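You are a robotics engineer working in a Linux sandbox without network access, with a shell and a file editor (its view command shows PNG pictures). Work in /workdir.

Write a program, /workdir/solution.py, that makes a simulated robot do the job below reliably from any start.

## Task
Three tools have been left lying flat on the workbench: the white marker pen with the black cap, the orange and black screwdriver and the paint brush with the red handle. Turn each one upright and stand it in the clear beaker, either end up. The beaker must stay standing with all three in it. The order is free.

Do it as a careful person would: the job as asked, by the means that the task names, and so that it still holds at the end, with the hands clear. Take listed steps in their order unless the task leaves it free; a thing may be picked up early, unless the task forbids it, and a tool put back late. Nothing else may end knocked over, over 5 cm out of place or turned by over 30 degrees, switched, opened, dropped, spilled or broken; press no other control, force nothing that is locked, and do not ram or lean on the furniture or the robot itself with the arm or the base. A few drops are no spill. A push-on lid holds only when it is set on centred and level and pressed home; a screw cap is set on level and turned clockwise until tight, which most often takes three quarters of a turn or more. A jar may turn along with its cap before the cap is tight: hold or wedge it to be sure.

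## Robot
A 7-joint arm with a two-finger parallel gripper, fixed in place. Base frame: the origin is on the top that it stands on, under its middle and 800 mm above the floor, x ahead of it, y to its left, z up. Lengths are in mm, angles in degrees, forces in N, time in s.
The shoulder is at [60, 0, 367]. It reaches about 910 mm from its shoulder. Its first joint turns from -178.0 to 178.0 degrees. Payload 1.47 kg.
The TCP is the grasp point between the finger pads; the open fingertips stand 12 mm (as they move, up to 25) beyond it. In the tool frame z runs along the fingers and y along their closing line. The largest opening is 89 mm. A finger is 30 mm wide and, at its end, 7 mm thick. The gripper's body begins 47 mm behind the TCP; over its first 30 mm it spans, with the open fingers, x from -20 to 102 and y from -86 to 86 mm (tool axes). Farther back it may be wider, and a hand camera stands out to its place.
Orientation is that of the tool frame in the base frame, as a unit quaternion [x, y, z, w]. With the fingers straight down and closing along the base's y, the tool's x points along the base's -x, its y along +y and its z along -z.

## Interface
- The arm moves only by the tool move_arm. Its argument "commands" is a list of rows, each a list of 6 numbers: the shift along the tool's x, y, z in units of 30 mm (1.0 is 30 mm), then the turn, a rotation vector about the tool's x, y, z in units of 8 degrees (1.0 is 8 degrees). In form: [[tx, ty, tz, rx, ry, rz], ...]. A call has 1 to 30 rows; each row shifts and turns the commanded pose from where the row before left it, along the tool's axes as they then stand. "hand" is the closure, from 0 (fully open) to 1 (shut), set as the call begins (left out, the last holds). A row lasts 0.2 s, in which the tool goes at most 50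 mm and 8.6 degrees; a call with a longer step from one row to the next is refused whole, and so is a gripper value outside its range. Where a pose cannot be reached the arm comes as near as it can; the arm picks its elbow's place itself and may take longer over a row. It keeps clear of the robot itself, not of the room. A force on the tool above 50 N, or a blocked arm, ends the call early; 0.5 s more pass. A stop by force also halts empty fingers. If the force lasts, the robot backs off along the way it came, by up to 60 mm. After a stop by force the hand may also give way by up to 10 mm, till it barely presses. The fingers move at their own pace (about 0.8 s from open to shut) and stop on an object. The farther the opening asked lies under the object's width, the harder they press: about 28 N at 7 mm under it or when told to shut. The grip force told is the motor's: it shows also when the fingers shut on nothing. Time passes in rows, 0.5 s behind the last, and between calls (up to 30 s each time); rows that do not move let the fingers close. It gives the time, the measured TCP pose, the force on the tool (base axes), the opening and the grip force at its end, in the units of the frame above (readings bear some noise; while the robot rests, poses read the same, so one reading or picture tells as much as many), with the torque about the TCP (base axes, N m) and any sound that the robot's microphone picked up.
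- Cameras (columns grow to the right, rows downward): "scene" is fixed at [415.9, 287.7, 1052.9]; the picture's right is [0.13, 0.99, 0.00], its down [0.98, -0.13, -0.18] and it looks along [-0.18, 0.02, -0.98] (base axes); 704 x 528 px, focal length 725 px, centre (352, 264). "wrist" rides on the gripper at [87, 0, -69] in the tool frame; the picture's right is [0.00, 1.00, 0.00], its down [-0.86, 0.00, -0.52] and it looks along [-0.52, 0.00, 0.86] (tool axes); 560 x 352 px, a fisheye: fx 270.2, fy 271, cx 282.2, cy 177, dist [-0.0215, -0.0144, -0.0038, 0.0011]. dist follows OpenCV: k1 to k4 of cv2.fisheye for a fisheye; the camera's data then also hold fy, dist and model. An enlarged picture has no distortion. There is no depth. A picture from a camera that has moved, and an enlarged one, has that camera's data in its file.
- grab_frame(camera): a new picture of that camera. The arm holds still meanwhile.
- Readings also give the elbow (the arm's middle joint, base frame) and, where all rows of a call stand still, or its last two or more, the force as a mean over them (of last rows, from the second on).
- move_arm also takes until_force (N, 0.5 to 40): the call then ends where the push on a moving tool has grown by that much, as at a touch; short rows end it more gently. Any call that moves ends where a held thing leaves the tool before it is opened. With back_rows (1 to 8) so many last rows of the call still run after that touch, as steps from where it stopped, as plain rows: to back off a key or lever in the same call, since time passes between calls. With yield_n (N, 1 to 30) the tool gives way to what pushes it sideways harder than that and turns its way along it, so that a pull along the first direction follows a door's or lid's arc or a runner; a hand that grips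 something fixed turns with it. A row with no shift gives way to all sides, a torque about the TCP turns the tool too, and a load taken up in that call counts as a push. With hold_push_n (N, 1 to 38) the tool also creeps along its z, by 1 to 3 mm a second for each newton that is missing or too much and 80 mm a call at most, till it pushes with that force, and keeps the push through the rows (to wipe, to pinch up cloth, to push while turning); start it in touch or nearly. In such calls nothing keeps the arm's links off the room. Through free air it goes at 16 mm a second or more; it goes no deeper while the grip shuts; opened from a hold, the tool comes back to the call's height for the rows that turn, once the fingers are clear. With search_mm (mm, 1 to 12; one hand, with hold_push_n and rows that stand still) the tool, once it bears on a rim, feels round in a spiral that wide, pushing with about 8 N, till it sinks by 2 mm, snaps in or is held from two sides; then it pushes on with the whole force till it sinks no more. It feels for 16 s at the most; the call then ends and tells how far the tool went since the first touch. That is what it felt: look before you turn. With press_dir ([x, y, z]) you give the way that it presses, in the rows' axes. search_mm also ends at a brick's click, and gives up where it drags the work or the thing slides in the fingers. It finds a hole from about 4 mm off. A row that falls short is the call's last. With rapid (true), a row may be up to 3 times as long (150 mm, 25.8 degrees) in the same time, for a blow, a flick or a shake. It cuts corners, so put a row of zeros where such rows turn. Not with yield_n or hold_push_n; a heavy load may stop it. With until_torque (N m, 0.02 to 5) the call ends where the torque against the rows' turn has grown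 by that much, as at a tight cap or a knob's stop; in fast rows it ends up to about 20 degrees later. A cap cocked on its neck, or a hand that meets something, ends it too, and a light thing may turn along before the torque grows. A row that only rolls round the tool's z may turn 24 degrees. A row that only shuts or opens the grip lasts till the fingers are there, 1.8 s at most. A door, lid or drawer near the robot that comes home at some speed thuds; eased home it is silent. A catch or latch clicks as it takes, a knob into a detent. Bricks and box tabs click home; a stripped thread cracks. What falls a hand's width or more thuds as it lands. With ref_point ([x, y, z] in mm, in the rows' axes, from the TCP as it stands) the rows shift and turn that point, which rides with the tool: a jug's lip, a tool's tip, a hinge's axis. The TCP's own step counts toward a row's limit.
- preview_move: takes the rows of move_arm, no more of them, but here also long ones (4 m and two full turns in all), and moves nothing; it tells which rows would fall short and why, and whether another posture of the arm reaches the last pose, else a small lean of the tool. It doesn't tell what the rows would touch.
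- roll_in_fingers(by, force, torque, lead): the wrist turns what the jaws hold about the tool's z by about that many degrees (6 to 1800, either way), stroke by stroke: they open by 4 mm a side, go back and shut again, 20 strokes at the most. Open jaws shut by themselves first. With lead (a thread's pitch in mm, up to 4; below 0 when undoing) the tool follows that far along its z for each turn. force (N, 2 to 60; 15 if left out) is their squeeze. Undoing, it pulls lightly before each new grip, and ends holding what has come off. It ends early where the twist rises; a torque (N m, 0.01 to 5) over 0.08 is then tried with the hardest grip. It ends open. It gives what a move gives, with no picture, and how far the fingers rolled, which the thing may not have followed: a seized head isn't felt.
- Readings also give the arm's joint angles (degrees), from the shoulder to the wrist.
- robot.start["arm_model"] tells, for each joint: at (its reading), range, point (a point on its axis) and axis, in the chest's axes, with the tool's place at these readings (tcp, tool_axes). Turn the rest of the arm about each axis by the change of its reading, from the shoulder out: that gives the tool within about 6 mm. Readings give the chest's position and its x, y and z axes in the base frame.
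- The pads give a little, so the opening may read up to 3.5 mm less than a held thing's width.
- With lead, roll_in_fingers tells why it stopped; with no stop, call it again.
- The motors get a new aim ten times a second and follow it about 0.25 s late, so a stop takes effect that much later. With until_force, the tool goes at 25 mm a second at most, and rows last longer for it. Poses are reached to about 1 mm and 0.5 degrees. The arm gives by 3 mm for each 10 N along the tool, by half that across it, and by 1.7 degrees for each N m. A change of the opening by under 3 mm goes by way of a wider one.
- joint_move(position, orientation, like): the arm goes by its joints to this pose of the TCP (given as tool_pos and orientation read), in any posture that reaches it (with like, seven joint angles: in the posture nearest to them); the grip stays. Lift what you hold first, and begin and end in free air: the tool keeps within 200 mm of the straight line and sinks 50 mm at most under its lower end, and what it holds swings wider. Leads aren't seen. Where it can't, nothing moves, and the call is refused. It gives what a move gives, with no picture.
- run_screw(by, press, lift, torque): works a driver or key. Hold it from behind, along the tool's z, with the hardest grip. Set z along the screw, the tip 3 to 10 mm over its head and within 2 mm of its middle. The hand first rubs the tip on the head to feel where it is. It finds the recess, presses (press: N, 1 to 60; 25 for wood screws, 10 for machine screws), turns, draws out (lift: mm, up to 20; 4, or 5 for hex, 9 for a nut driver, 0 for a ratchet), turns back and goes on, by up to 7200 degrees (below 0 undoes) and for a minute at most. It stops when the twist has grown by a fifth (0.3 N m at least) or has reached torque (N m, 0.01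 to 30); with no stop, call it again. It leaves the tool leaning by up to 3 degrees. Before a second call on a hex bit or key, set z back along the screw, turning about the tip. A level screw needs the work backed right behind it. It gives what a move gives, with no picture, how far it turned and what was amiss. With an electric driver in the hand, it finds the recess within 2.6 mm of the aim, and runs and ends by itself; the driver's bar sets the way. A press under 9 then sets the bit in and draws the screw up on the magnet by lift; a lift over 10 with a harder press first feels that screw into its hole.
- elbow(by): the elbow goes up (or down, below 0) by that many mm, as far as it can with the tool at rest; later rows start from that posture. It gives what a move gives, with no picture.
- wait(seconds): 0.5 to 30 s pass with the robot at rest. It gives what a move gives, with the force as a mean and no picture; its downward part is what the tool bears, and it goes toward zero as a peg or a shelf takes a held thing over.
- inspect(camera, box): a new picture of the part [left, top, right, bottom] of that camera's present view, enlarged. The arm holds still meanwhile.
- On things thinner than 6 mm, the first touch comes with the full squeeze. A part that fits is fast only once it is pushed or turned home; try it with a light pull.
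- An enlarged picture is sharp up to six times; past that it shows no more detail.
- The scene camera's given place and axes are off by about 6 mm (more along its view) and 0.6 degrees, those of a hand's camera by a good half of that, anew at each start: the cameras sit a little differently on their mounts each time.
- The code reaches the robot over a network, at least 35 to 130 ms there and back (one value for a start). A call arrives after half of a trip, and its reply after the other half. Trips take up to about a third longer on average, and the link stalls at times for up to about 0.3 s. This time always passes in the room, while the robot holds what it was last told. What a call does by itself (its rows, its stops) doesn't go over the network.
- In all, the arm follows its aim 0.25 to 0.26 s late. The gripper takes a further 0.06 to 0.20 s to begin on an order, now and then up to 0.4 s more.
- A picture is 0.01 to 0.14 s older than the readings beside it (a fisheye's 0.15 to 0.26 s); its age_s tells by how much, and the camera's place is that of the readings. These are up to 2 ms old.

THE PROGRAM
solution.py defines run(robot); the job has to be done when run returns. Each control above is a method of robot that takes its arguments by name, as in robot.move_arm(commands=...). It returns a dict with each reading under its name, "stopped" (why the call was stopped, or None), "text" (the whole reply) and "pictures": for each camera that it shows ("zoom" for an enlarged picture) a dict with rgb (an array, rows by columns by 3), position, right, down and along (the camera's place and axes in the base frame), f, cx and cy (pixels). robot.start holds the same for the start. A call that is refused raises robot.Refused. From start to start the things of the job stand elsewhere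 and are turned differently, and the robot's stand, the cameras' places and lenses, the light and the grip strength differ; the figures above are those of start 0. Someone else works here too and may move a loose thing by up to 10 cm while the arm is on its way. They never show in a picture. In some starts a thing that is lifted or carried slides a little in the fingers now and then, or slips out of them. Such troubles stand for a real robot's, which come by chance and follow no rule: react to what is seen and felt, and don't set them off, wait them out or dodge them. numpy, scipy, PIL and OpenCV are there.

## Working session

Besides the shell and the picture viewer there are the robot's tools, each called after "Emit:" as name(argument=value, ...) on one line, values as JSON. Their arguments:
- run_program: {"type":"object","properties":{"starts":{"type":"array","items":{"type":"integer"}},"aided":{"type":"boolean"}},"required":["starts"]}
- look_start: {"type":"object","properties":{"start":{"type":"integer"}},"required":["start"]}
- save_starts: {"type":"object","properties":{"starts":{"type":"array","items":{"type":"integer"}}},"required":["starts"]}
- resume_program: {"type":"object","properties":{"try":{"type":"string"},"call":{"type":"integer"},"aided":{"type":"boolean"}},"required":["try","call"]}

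Start 0 reads:
t: 0.0
tool_pos: [185.7, 492.4, 371.9]
orientation: [0.0, 1.0, 0.0, 0.0]
force: [-0.7, 0.0, 0.7]
torque: [0.01, -0.01, 0.0]
gripper_width: 88.7
grip_force: 0.1
joint angles: [70.0, 6.0, 6.0, 102.4, -0.7, 71.7, -103.8]
elbow: [84.9, 78.9, 651.7]
chest position: [-0.1, -0.1, 367.0]
chest axes: [[1.0, 0.0002, 0.0], [-0.0002, 1.0, 0.0], [0.0, 0.0, 1.0]]
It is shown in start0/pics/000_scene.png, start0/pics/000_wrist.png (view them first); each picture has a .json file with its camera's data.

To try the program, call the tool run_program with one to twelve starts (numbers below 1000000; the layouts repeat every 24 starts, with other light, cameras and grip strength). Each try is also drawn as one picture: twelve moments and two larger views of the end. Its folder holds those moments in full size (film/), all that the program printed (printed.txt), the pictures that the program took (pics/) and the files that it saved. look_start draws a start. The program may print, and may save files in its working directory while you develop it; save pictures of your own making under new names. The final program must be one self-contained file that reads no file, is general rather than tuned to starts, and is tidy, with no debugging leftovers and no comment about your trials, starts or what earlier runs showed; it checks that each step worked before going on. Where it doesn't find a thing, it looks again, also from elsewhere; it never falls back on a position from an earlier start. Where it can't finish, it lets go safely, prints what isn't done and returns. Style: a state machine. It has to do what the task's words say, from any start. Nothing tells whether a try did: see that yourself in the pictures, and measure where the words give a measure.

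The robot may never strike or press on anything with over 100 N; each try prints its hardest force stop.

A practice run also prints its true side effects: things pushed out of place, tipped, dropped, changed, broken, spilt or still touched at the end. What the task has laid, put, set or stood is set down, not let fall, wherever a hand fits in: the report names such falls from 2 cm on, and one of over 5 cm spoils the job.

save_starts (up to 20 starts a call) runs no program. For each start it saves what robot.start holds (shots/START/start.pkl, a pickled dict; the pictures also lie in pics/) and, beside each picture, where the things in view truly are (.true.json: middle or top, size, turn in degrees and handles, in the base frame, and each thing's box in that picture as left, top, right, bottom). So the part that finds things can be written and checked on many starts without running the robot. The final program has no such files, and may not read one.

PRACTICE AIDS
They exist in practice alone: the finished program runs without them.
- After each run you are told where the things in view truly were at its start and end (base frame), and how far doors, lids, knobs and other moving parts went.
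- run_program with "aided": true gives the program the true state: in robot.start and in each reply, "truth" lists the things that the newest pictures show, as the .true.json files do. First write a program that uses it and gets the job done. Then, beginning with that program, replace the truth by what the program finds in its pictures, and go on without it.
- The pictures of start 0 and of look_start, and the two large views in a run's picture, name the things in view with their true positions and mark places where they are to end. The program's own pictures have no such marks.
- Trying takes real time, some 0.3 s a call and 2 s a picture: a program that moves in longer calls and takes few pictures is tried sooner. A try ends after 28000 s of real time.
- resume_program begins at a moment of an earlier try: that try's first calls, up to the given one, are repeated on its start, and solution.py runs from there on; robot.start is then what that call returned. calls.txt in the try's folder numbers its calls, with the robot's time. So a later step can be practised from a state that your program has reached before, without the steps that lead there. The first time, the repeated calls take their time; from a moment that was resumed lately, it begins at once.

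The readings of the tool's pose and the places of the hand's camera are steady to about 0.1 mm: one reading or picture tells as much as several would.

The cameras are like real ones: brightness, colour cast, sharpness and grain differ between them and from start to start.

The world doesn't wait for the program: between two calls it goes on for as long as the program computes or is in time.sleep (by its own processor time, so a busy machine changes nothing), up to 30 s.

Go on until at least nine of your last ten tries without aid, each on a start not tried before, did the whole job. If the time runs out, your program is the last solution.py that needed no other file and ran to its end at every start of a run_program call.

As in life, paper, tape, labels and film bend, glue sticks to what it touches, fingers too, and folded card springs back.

```bash
cd /workdir; ls -laR . | head -50; cat start0/pics/*.json; nproc; free -g; python3 -c "import cv2, scipy, numpy; print(cv2.__version__, scipy.__version__, numpy.__version__)"; pip list 2>/dev/null
```

```text
.:
total 16
drwxr-xr-x  4 agent agent 4096 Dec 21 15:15 .
drwxr-xr-x 22 root  root  4096 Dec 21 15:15 ..
drwxr-xr-x  2 agent agent 4096 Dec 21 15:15 pics
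drwxr-xr-x  3 agent agent 4096 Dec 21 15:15 start0

./pics:
total 8
drwxr-xr-x 2 agent agent 4096 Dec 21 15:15 .
drwxr-xr-x 4 agent agent 4096 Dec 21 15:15 ..

./start0:
total 12
drwxr-xr-x 3 agent agent 4096 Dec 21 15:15 .
drwxr-xr-x 4 agent agent 4096 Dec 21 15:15 ..
drwxr-xr-x 2 agent agent 4096 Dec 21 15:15 pics

./start0/pics:
total 768
drwxr-xr-x 2 agent agent   4096 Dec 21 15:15 .
drwxr-xr-x 3 agent agent   4096 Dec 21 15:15 ..
-rw-r--r-- 1 agent agent    194 Jan  1  1970 000_scene.json
-rw-r--r-- 1 agent agent 477709 Jan  1  1970 000_scene.png
-rw-r--r-- 1 agent agent    270 Jan  1  1970 000_wrist.json
-rw-r--r-- 1 agent agent 286891 Jan  1  1970 000_wrist.png
{"position": [415.9, 287.7, 1052.9], "right": [0.1277, 0.9918, 0.0], "down": [0.9755, -0.1256, -0.1805], "along": [-0.1791, 0.0231, -0.9836], "f": 725.3, "cx": 352.0, "cy": 264.0, "age_s": 0.09}{"position": [98.5, 492.0, 441.2], "right": [-0.0016, 1.0, -0.0005], "down": [0.8561, 0.0017, 0.5167], "along": [0.5167, 0.0003, -0.8561], "f": 270.2, "cx": 282.2, "cy": 177.0, "fy": 271.0, "dist": [-0.0215, -0.0144, -0.0038, 0.0011], "model": "fisheye", "age_s": 0.196}2
               total        used        free      shared  buff/cache   available
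Mem:               3           0           3           0           0           3
Swap:              0           0           0
4.12.0 1.16.1 2.3.5
```

View /workdir/start0/pics/000_scene.png

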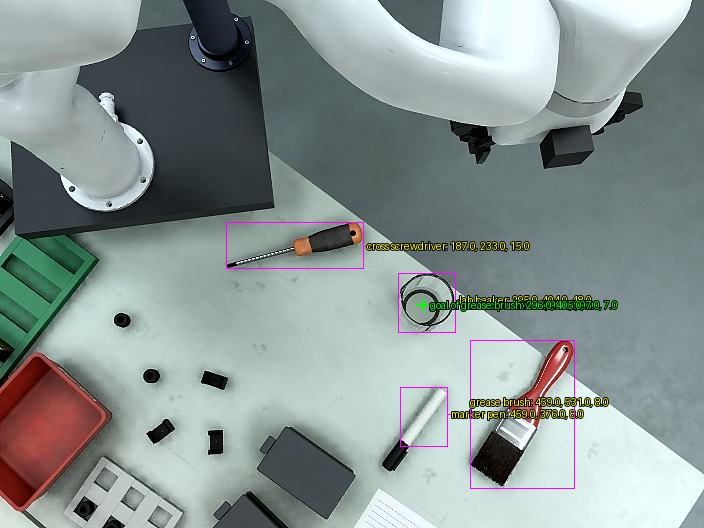

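View /workdir/start0/pics/000_wrist.png

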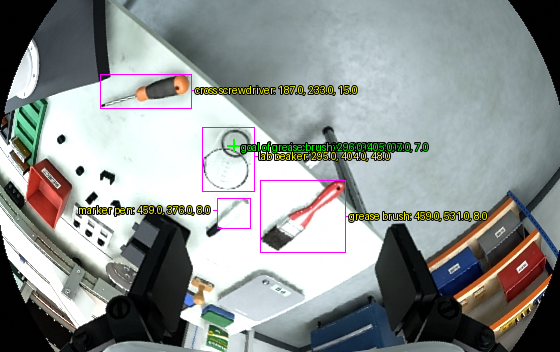

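Emit:
save_starts(starts=[0,1,2,3,4,5,6,7,8,9,10,11])

```text
shots/0: start.pkl, pics/000_scene.true.json, pics/000_wrist.true.json
shots/1: start.pkl, pics/000_scene.true.json, pics/000_wrist.true.json
shots/2: start.pkl, pics/000_scene.true.json, pics/000_wrist.true.json
shots/3: start.pkl, pics/000_scene.true.json, pics/000_wrist.true.json
shots/4: start.pkl, pics/000_scene.true.json, pics/000_wrist.true.json
shots/5: start.pkl, pics/000_scene.true.json, pics/000_wrist.true.json
shots/6: start.pkl, pics/000_scene.true.json, pics/000_wrist.true.json
shots/7: start.pkl, pics/000_scene.true.json, pics/000_wrist.true.json
shots/8: start.pkl, pics/000_scene.true.json, pics/000_wrist.true.json
shots/9: start.pkl, pics/000_scene.true.json, pics/000_wrist.true.json
shots/10: start.pkl, pics/000_scene.true.json, pics/000_wrist.true.json
shots/11: start.pkl, pics/000_scene.true.json, pics/000_wrist.true.json
```

```bash
cd /workdir; ls -R shots/0; cat shots/0/pics/000_scene.true.json; echo; cat shots/0/pics/000_wrist.true.json; echo; python3 -c "
import pickle
s=pickle.load(open('shots/0/start.pkl','rb'))
for k,v in s.items():
    if k=='pictures':
        for c,p in v.items():
            print(c,{a:(b if a!='rgb' else b.shape) for a,b in p.items()})
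    else: print(k,':',v)
"
```

```text
shots/0:
pics
start.pkl

shots/0/pics:
000_scene.json
000_scene.png
000_scene.true.json
000_wrist.json
000_wrist.png
000_wrist.true.json
{"time_s": 0.0, "things": [{"name": "marker pen", "centre": [459.0, 376.0, 8.0], "size": [17.0, 17.0, 118.0], "yaw": -135.0, "tilt": 90, "foot_top_z": [-2.0, 18.0], "box": [400, 387, 447, 446]}, {"name": "lab beaker", "centre": [295.0, 404.0, 48.0], "size": [75.0, 71.0, 95.0], "yaw": 62.0, "tilt": 0, "foot_top_z": [0.0, 95.0], "box": [398, 273, 455, 332]}, {"name": "cross screwdriver", "centre": [187.0, 233.0, 15.0], "size": [204.0, 34.0, 31.0], "yaw": -83.0, "tilt": 0, "foot_top_z": [0.0, 31.0], "handles": [[180.0, 289.0, 15.0]], "box": [226, 222, 363, 268]}, {"name": "grease brush", "centre": [459.0, 531.0, 8.0], "size": [220.0, 51.0, 17.0], "yaw": -42.0, "tilt": 0, "foot_top_z": [0.0, 17.0], "handles": [[411.0, 574.0, 8.0]], "box": [470, 340, 574, 488]}]}
{"time_s": 0.0, "things": [{"name": "marker pen", "centre": [459.0, 376.0, 8.0], "size": [17.0, 17.0, 118.0], "yaw": -135.0, "tilt": 90, "foot_top_z": [-2.0, 18.0], "box": [217, 198, 250, 228]}, {"name": "lab beaker", "centre": [295.0, 404.0, 48.0], "size": [75.0, 71.0, 95.0], "yaw": 62.0, "tilt": 0, "foot_top_z": [0.0, 95.0], "box": [202, 127, 254, 191]}, {"name": "cross screwdriver", "centre": [187.0, 233.0, 15.0], "size": [204.0, 34.0, 31.0], "yaw": -83.0, "tilt": 0, "foot_top_z": [0.0, 31.0], "handles": [[180.0, 289.0, 15.0]], "box": [100, 74, 191, 108]}, {"name": "grease brush", "centre": [459.0, 531.0, 8.0], "size": [220.0, 51.0, 17.0], "yaw": -42.0, "tilt": 0, "foot_top_z": [0.0, 17.0], "handles": [[411.0, 574.0, 8.0]], "box": [260, 180, 345, 252]}]}
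stopped : None
text : t: 0.0
tool_pos: [185.7, 492.4, 371.9]
orientation: [0.0, 1.0, 0.0, 0.0]
force: [-0.7, 0.0, 0.7]
torque: [0.01, -0.01, 0.0]
gripper_width: 88.7
grip_force: 0.1
joint angles: [70.0, 6.0, 6.0, 102.4, -0.7, 71.7, -103.8]
elbow: [84.9, 78.9, 651.7]
chest position: [-0.1, -0.1, 367.0]
chest axes: [[1.0, 0.0002, 0.0], [-0.0002, 1.0, 0.0], [0.0, 0.0, 1.0]]
t : 0.0
tool_pos : [185.7, 492.4, 371.9]
orientation : [0.0, 1.0, 0.0, 0.0]
force : [-0.7, 0.0, 0.7]
torque : [0.01, -0.01, 0.0]
gripper_width : 88.7
grip_force : 0.1
joint angles : [70.0, 6.0, 6.0, 102.4, -0.7, 71.7, -103.8]
elbow : [84.9, 78.9, 651.7]
chest position : [-0.1, -0.1, 367.0]
chest axes : [[1.0, 0.0002, 0.0], [-0.0002, 1.0, 0.0], [0.0, 0.0, 1.0]]
scene {'position': array([ 415.9,  287.7, 1052.9]), 'right': array([0.1277, 0.9918, 0.    ]), 'down': array([ 0.9755, -0.1256, -0.1805]), 'along': array([-0.1791,  0.0231, -0.9836]), 'f': 725.3, 'cx': 352.0, 'cy': 264.0, 'age_s': 0.09, 'rgb': (528, 704, 3)}
wrist {'position': array([ 98.5, 492. , 441.2]), 'right': array([-1.6e-03,  1.0e+00, -5.0e-04]), 'down': array([0.8561, 0.0017, 0.5167]), 'along': array([ 5.167e-01,  3.000e-04, -8.561e-01]), 'f': 270.2, 'cx': 282.2, 'cy': 177.0, 'fy': 271.0, 'dist': array([-0.0215, -0.0144, -0.0038,  0.0011]), 'model': 'fisheye', 'age_s': 0.196, 'rgb': (352, 560, 3)}
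arm_model : {'at': [70.0, 6.02, 5.98, 102.36, -0.66, 71.65, -103.84], 'range': [[-175.0, 175.0], [-116.0, 118.0], [-175.0, 175.0], [-3.0, 181.0], [-175.0, 175.0], [-95.0, 178.0], [-175.0, 175.0]], 'point': [[60.0, 0.0, 0.0], [60.0, 0.0, 0.0], [70.5, 28.9, 291.4], [83.1, 79.6, 285.9], [167.6, 418.7, 251.7], [167.6, 418.7, 251.7], [185.7, 492.5, 154.7]], 'axis': [[0.0, 0.0, 1.0], [-0.9397, 0.342, 0.0], [0.0359, 0.0986, 0.9945], [-0.9701, 0.2427, 0.0109], [0.227, 0.9216, -0.3147], [-0.971, 0.2392, 0.0], [0.0, 0.0001, -1.0]], 'slides': [False, False, False, False, False, False, False], 'tcp': [185.7, 492.5, 4.9], 'tool_axes': [[-1.0, -0.0001, 0.0], [-0.0001, 1.0, 0.0001], [0.0, 0.0001, -1.0]]}
```

```bash
cd /workdir; mkdir -p dev; cat > dev/mont.py <<'E'
import pickle,sys,numpy as np,cv2
cam=sys.argv[1]; out=sys.argv[2]; ids=sys.argv[3:]
ims=[]
for i in ids:
    s=pickle.load(open(f'shots/{i}/start.pkl','rb'))
    im=np.ascontiguousarray(s['pictures'][cam]['rgb'][:,:,::-1])
    cv2.putText(im,i,(5,25),0,1,(0,255,255),2)
    ims.append(im)
while len(ims)%3: ims.append(ims[0]*0)
cv2.imwrite(out,np.vstack([np.hstack(ims[k:k+3]) for k in range(0,len(ims),3)]))
E
python3 dev/mont.py scene dev/m1.png 0 1 2 3 4 5; python3 dev/mont.py scene dev/m2.png 6 7 8 9 10 11; python3 dev/mont.py wrist dev/m3.png 0 1 2 3 4 5 6 7 8 9 10 11
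```

```text
(no output)
```

View /workdir/dev/m1.png

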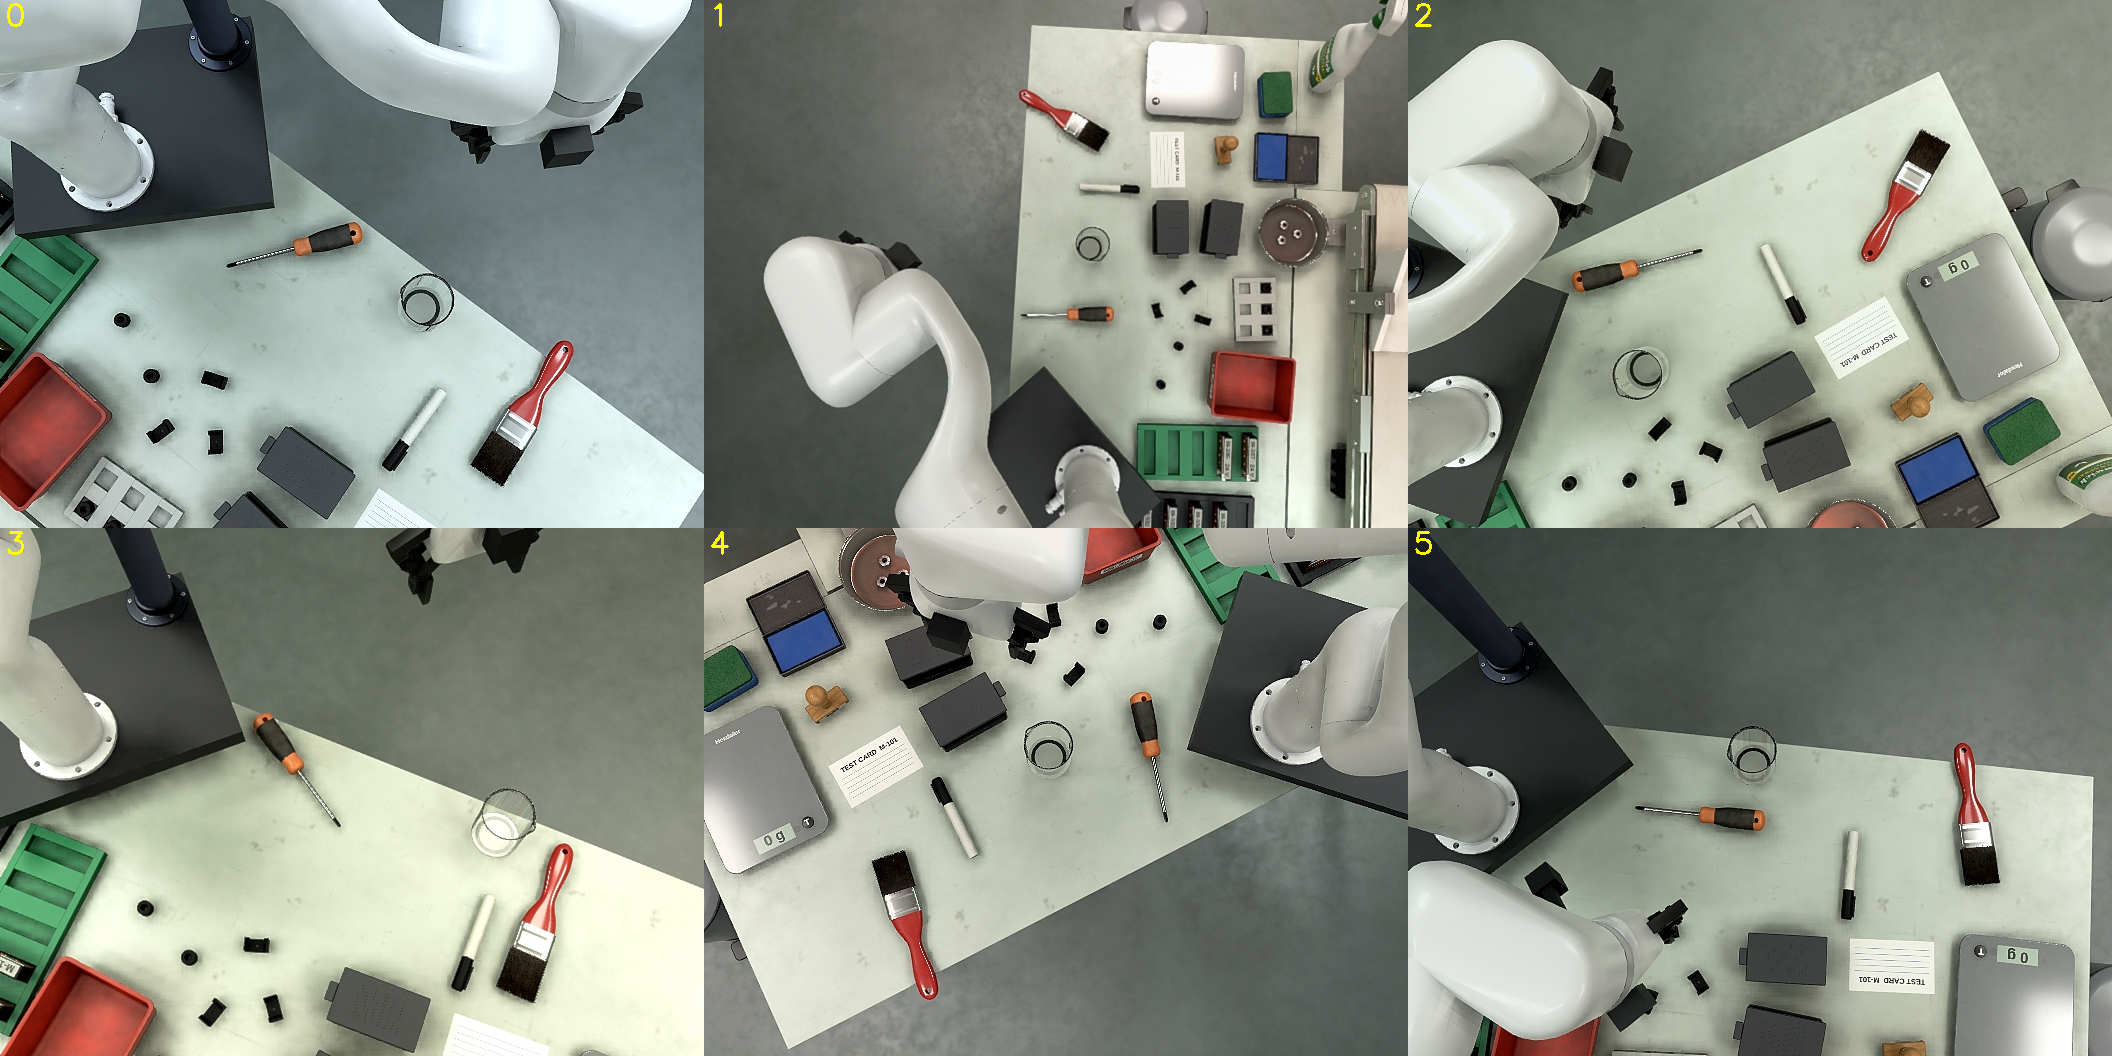

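View /workdir/dev/m2.png

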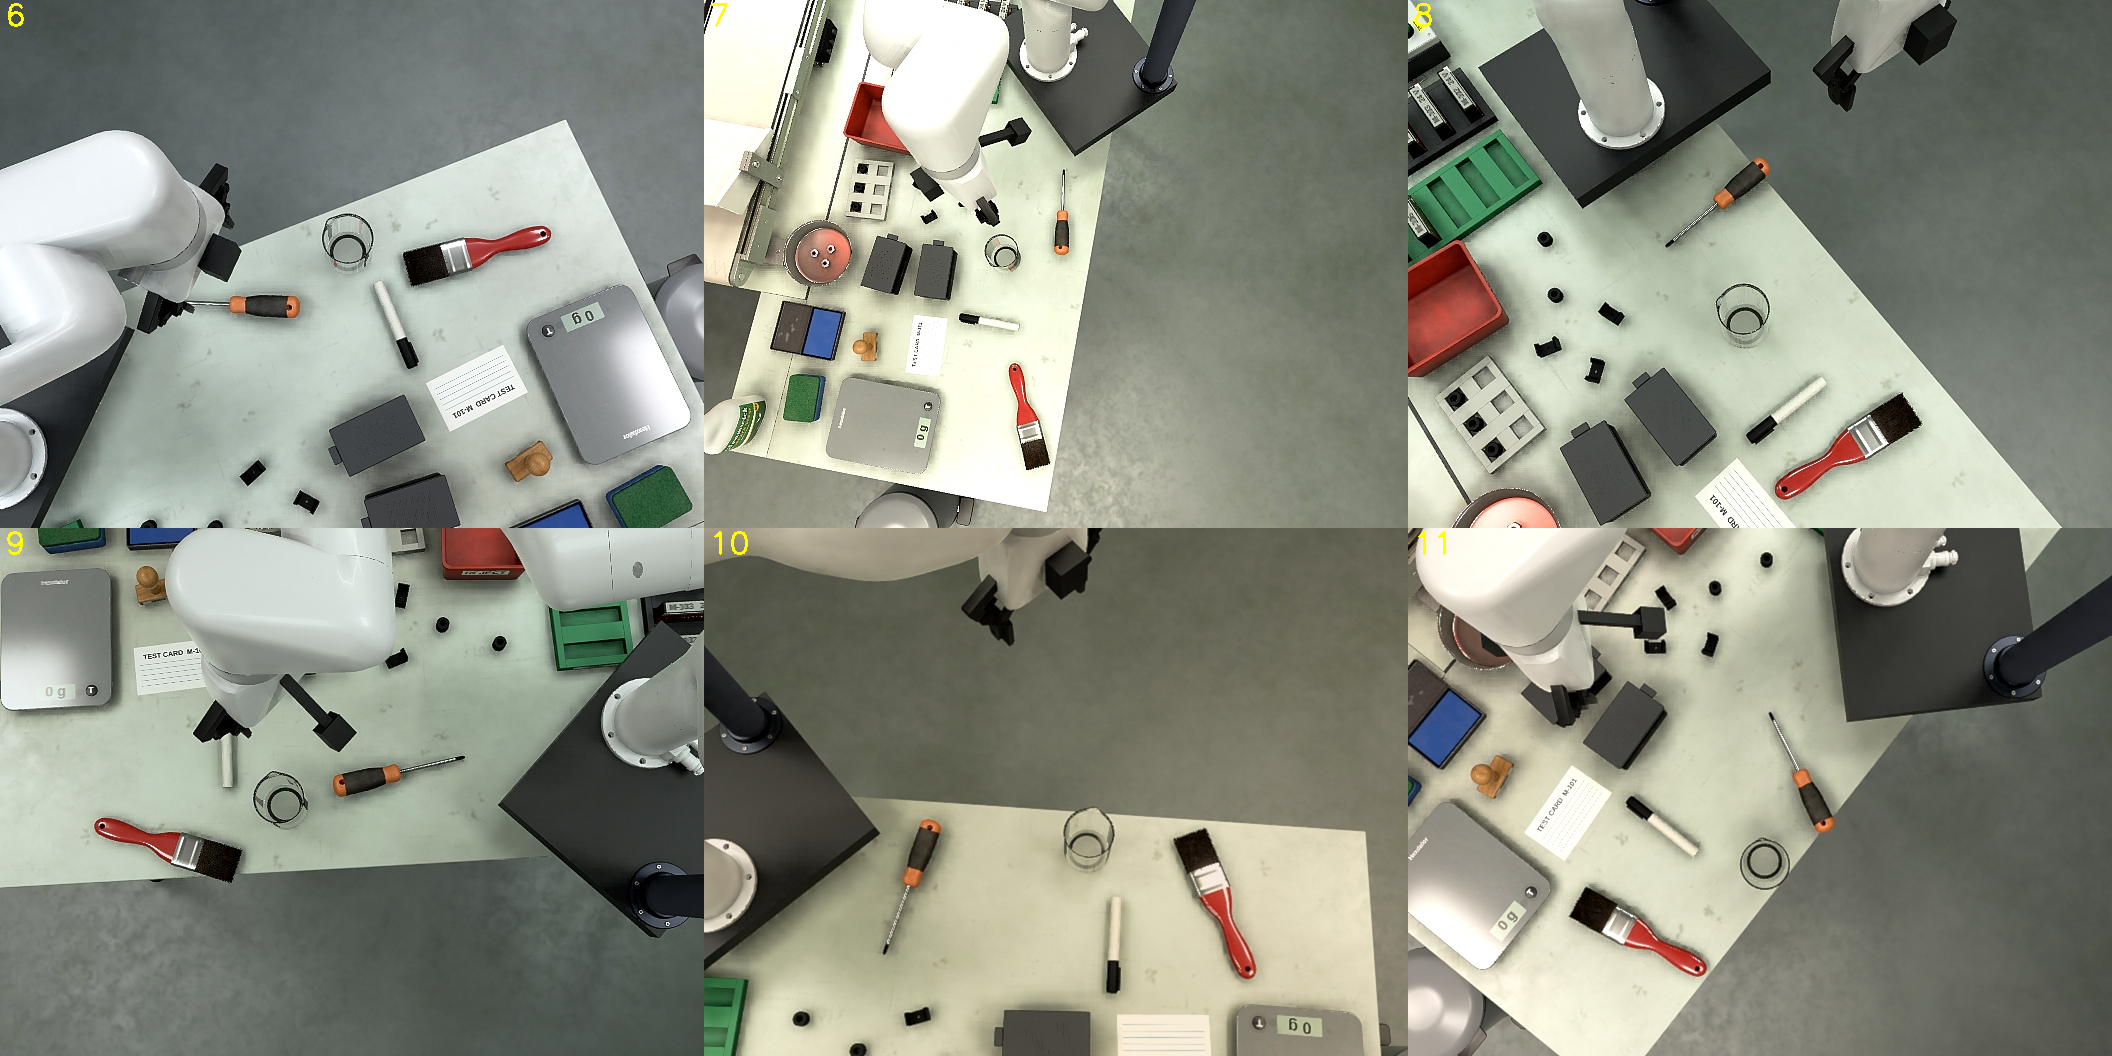

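View /workdir/dev/m3.png

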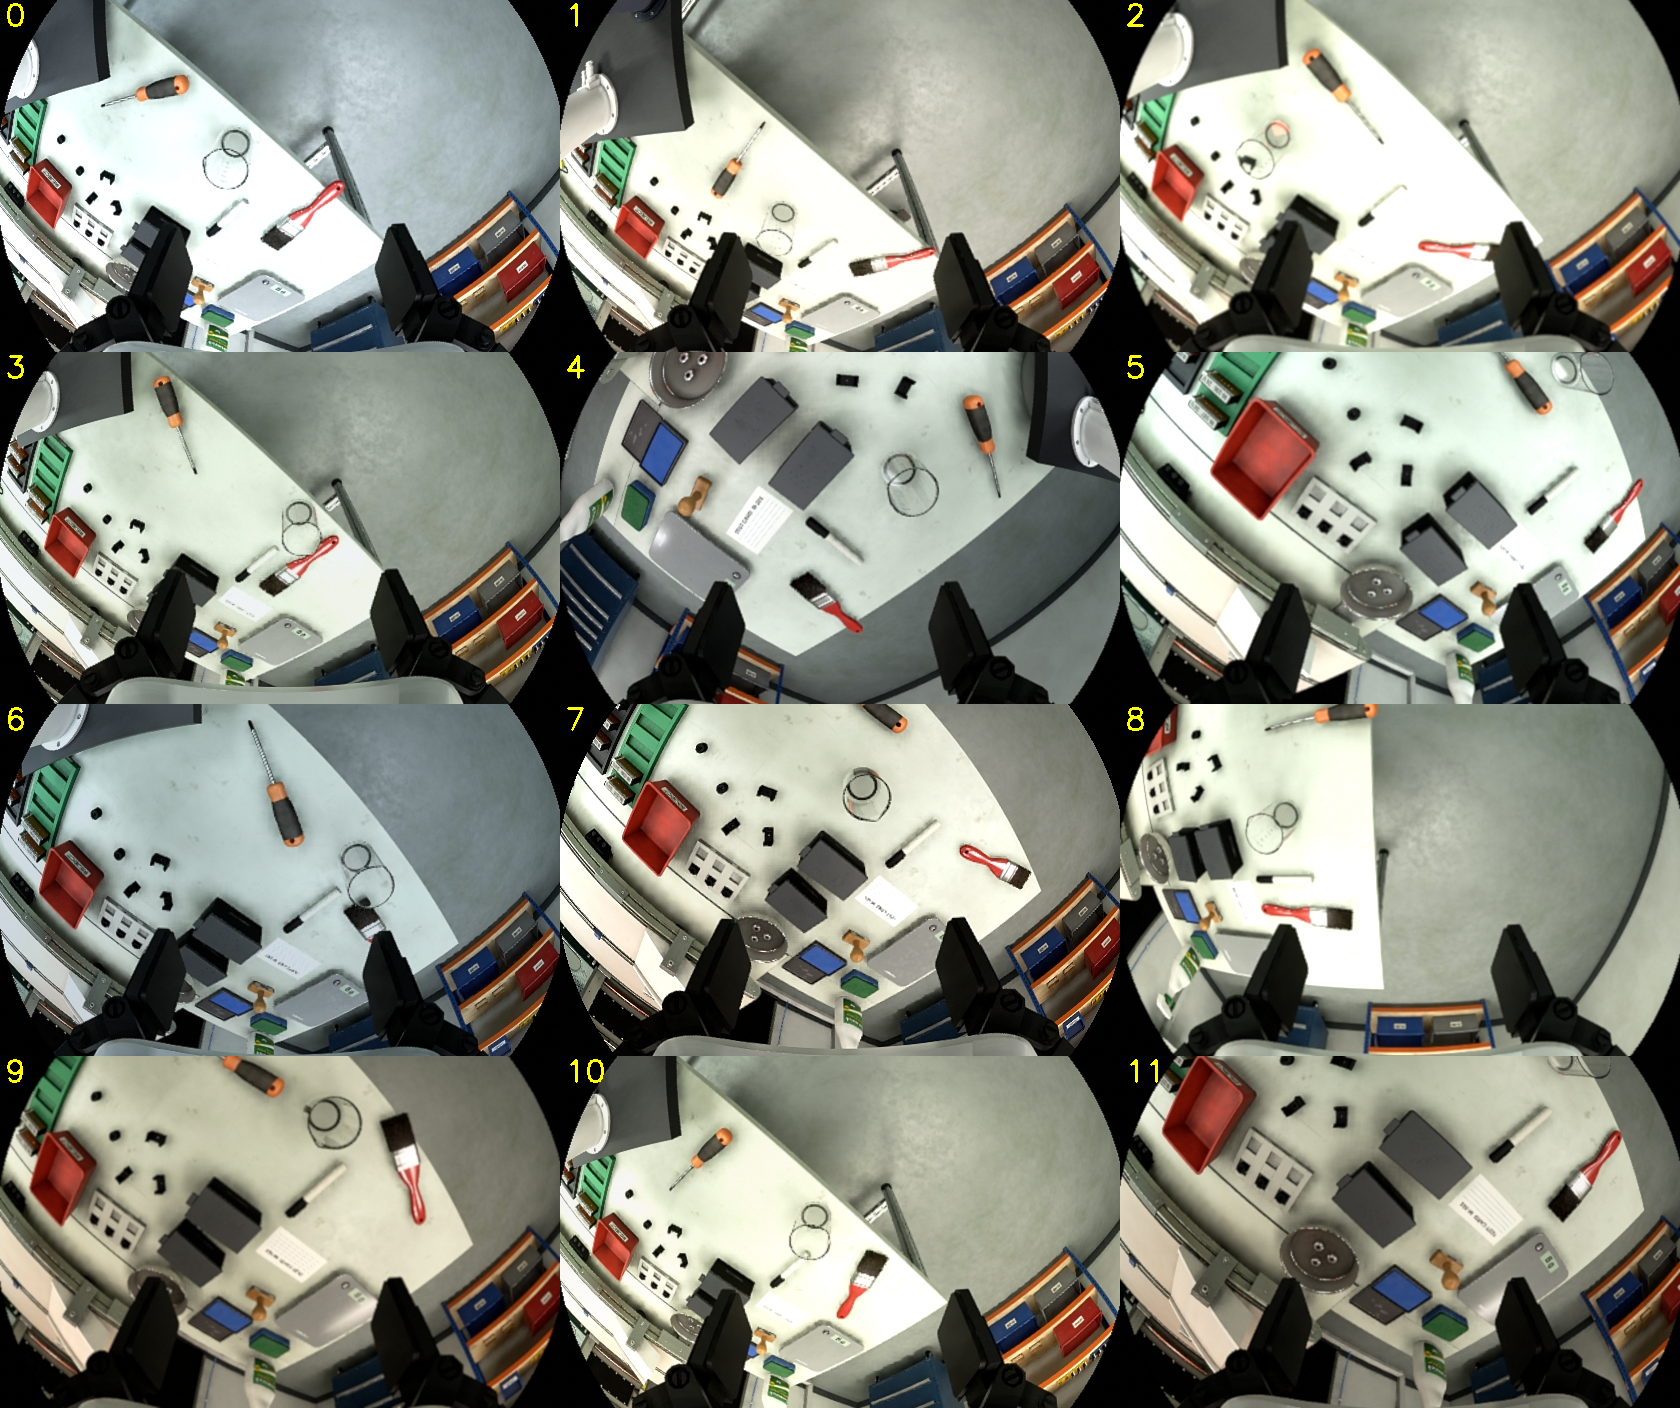

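```bash
cd /workdir; python3 -c "
import json,pickle
for i in range(12):
    s=pickle.load(open(f'shots/{i}/start.pkl','rb'))
    print(i,s['tool_pos'],s['joint angles'],s['pictures']['scene']['position'],s['pictures']['scene']['f'])
    for t in json.load(open(f'shots/{i}/pics/000_scene.true.json'))['things']:
        print('   ',t['name'],t['centre'],t['size'],t['yaw'],t.get('handles'),t['foot_top_z'])
"
```

```text
0 [185.7, 492.4, 371.9] [70.0, 6.0, 6.0, 102.4, -0.7, 71.7, -103.8] [ 415.9  287.7 1052.9] 725.3
    marker pen [459.0, 376.0, 8.0] [17.0, 17.0, 118.0] -135.0 None [-2.0, 18.0]
    lab beaker [295.0, 404.0, 48.0] [75.0, 71.0, 95.0] 62.0 None [0.0, 95.0]
    cross screwdriver [187.0, 233.0, 15.0] [204.0, 34.0, 31.0] -83.0 [[180.0, 289.0, 15.0]] [0.0, 31.0]
    grease brush [459.0, 531.0, 8.0] [220.0, 51.0, 17.0] -42.0 [[411.0, 574.0, 8.0]] [0.0, 17.0]
1 [99.9, 468.4, 389.3] [79.0, -1.7, 6.0, 108.6, 0.2, 73.1, -95.0] [ 249.4  313.1 1095. ] 491.8
    marker pen [494.0, 411.0, 8.0] [17.0, 17.0, 118.0] -135.0 None [-2.0, 18.0]
    lab beaker [378.0, 334.0, 48.0] [75.0, 71.0, 95.0] 74.0 None [0.0, 95.0]
    cross screwdriver [242.0, 260.0, 15.0] [204.0, 34.0, 31.0] 140.0 [[285.0, 224.0, 15.0]] [0.0, 31.0]
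    grease brush [529.0, 594.0, 8.0] [220.0, 51.0, 17.0] -73.0 [[510.0, 656.0, 8.0]] [0.0, 17.0]
2 [186.0, 376.9, 359.8] [65.5, -15.1, 5.4, 127.1, 1.5, 67.9, -109.8] [ 402.9  295.9 1120.8] 725.3
    marker pen [424.0, 340.0, 8.0] [17.0, 17.0, 118.0] -135.0 None [-2.0, 18.0]
    lab beaker [274.0, 141.0, 48.0] [75.0, 71.0, 95.0] 66.0 None [0.0, 95.0]
    cross screwdriver [210.0, 286.0, 15.0] [204.0, 34.0, 31.0] 35.0 [[164.0, 254.0, 15.0]] [0.0, 31.0]
    grease brush [559.0, 524.0, 8.0] [220.0, 51.0, 17.0] 80.0 [[548.0, 461.0, 8.0]] [0.0, 17.0]
3 [204.1, 464.1, 407.3] [66.3, 1.2, 6.6, 102.3, -0.1, 76.5, -107.2] [567.6 195.3 995.3] 725.3
    marker pen [494.0, 411.0, 8.0] [17.0, 17.0, 118.0] -135.0 None [-2.0, 18.0]
    lab beaker [375.0, 500.0, 48.0] [75.0, 71.0, 95.0] -146.0 None [0.0, 95.0]
    cross screwdriver [185.0, 274.0, 15.0] [204.0, 34.0, 31.0] 15.0 [[130.0, 259.0, 15.0]] [0.0, 31.0]
    grease brush [505.0, 503.0, 8.0] [220.0, 51.0, 17.0] -45.0 [[460.0, 549.0, 8.0]] [0.0, 17.0]
4 [149.4, -421.4, 347.2] [-81.7, -8.1, 3.5, 122.4, 0.5, 65.7, 101.5] [ 390.8 -252.4 1102.3] 725.3
    marker pen [340.0, -424.0, 8.0] [17.0, 17.0, 118.0] 135.0 None [-2.0, 18.0]
    lab beaker [199.0, -324.0, 48.0] [75.0, 71.0, 95.0] 74.0 None [0.0, 95.0]
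    cross screwdriver [152.0, -169.0, 15.0] [204.0, 34.0, 31.0] 30.0 [[103.0, -197.0, 15.0]] [0.0, 31.0]
    grease brush [508.0, -441.0, 8.0] [220.0, 51.0, 17.0] -143.0 [[559.0, -403.0, 8.0]] [0.0, 17.0]
    housing lid [176.0, -459.0, 56.0] [125.0, 68.0, 7.0] 138.0 None [52.0, 59.0]
    housing lid [103.0, -540.0, 56.0] [125.0, 68.0, 7.0] 130.0 None [52.0, 59.0]
    module housing [180.0, -463.0, 26.0] [112.0, 66.0, 52.0] 138.0 None [0.0, 52.0]Traceback (most recent call last):
  File "<string>", line 7, in <module>
    print('   ',t['name'],t['centre'],t['size'],t['yaw'],t.get('handles'),t['foot_top_z'])
                                      ~^^^^^^^^
KeyError: 'size'
```

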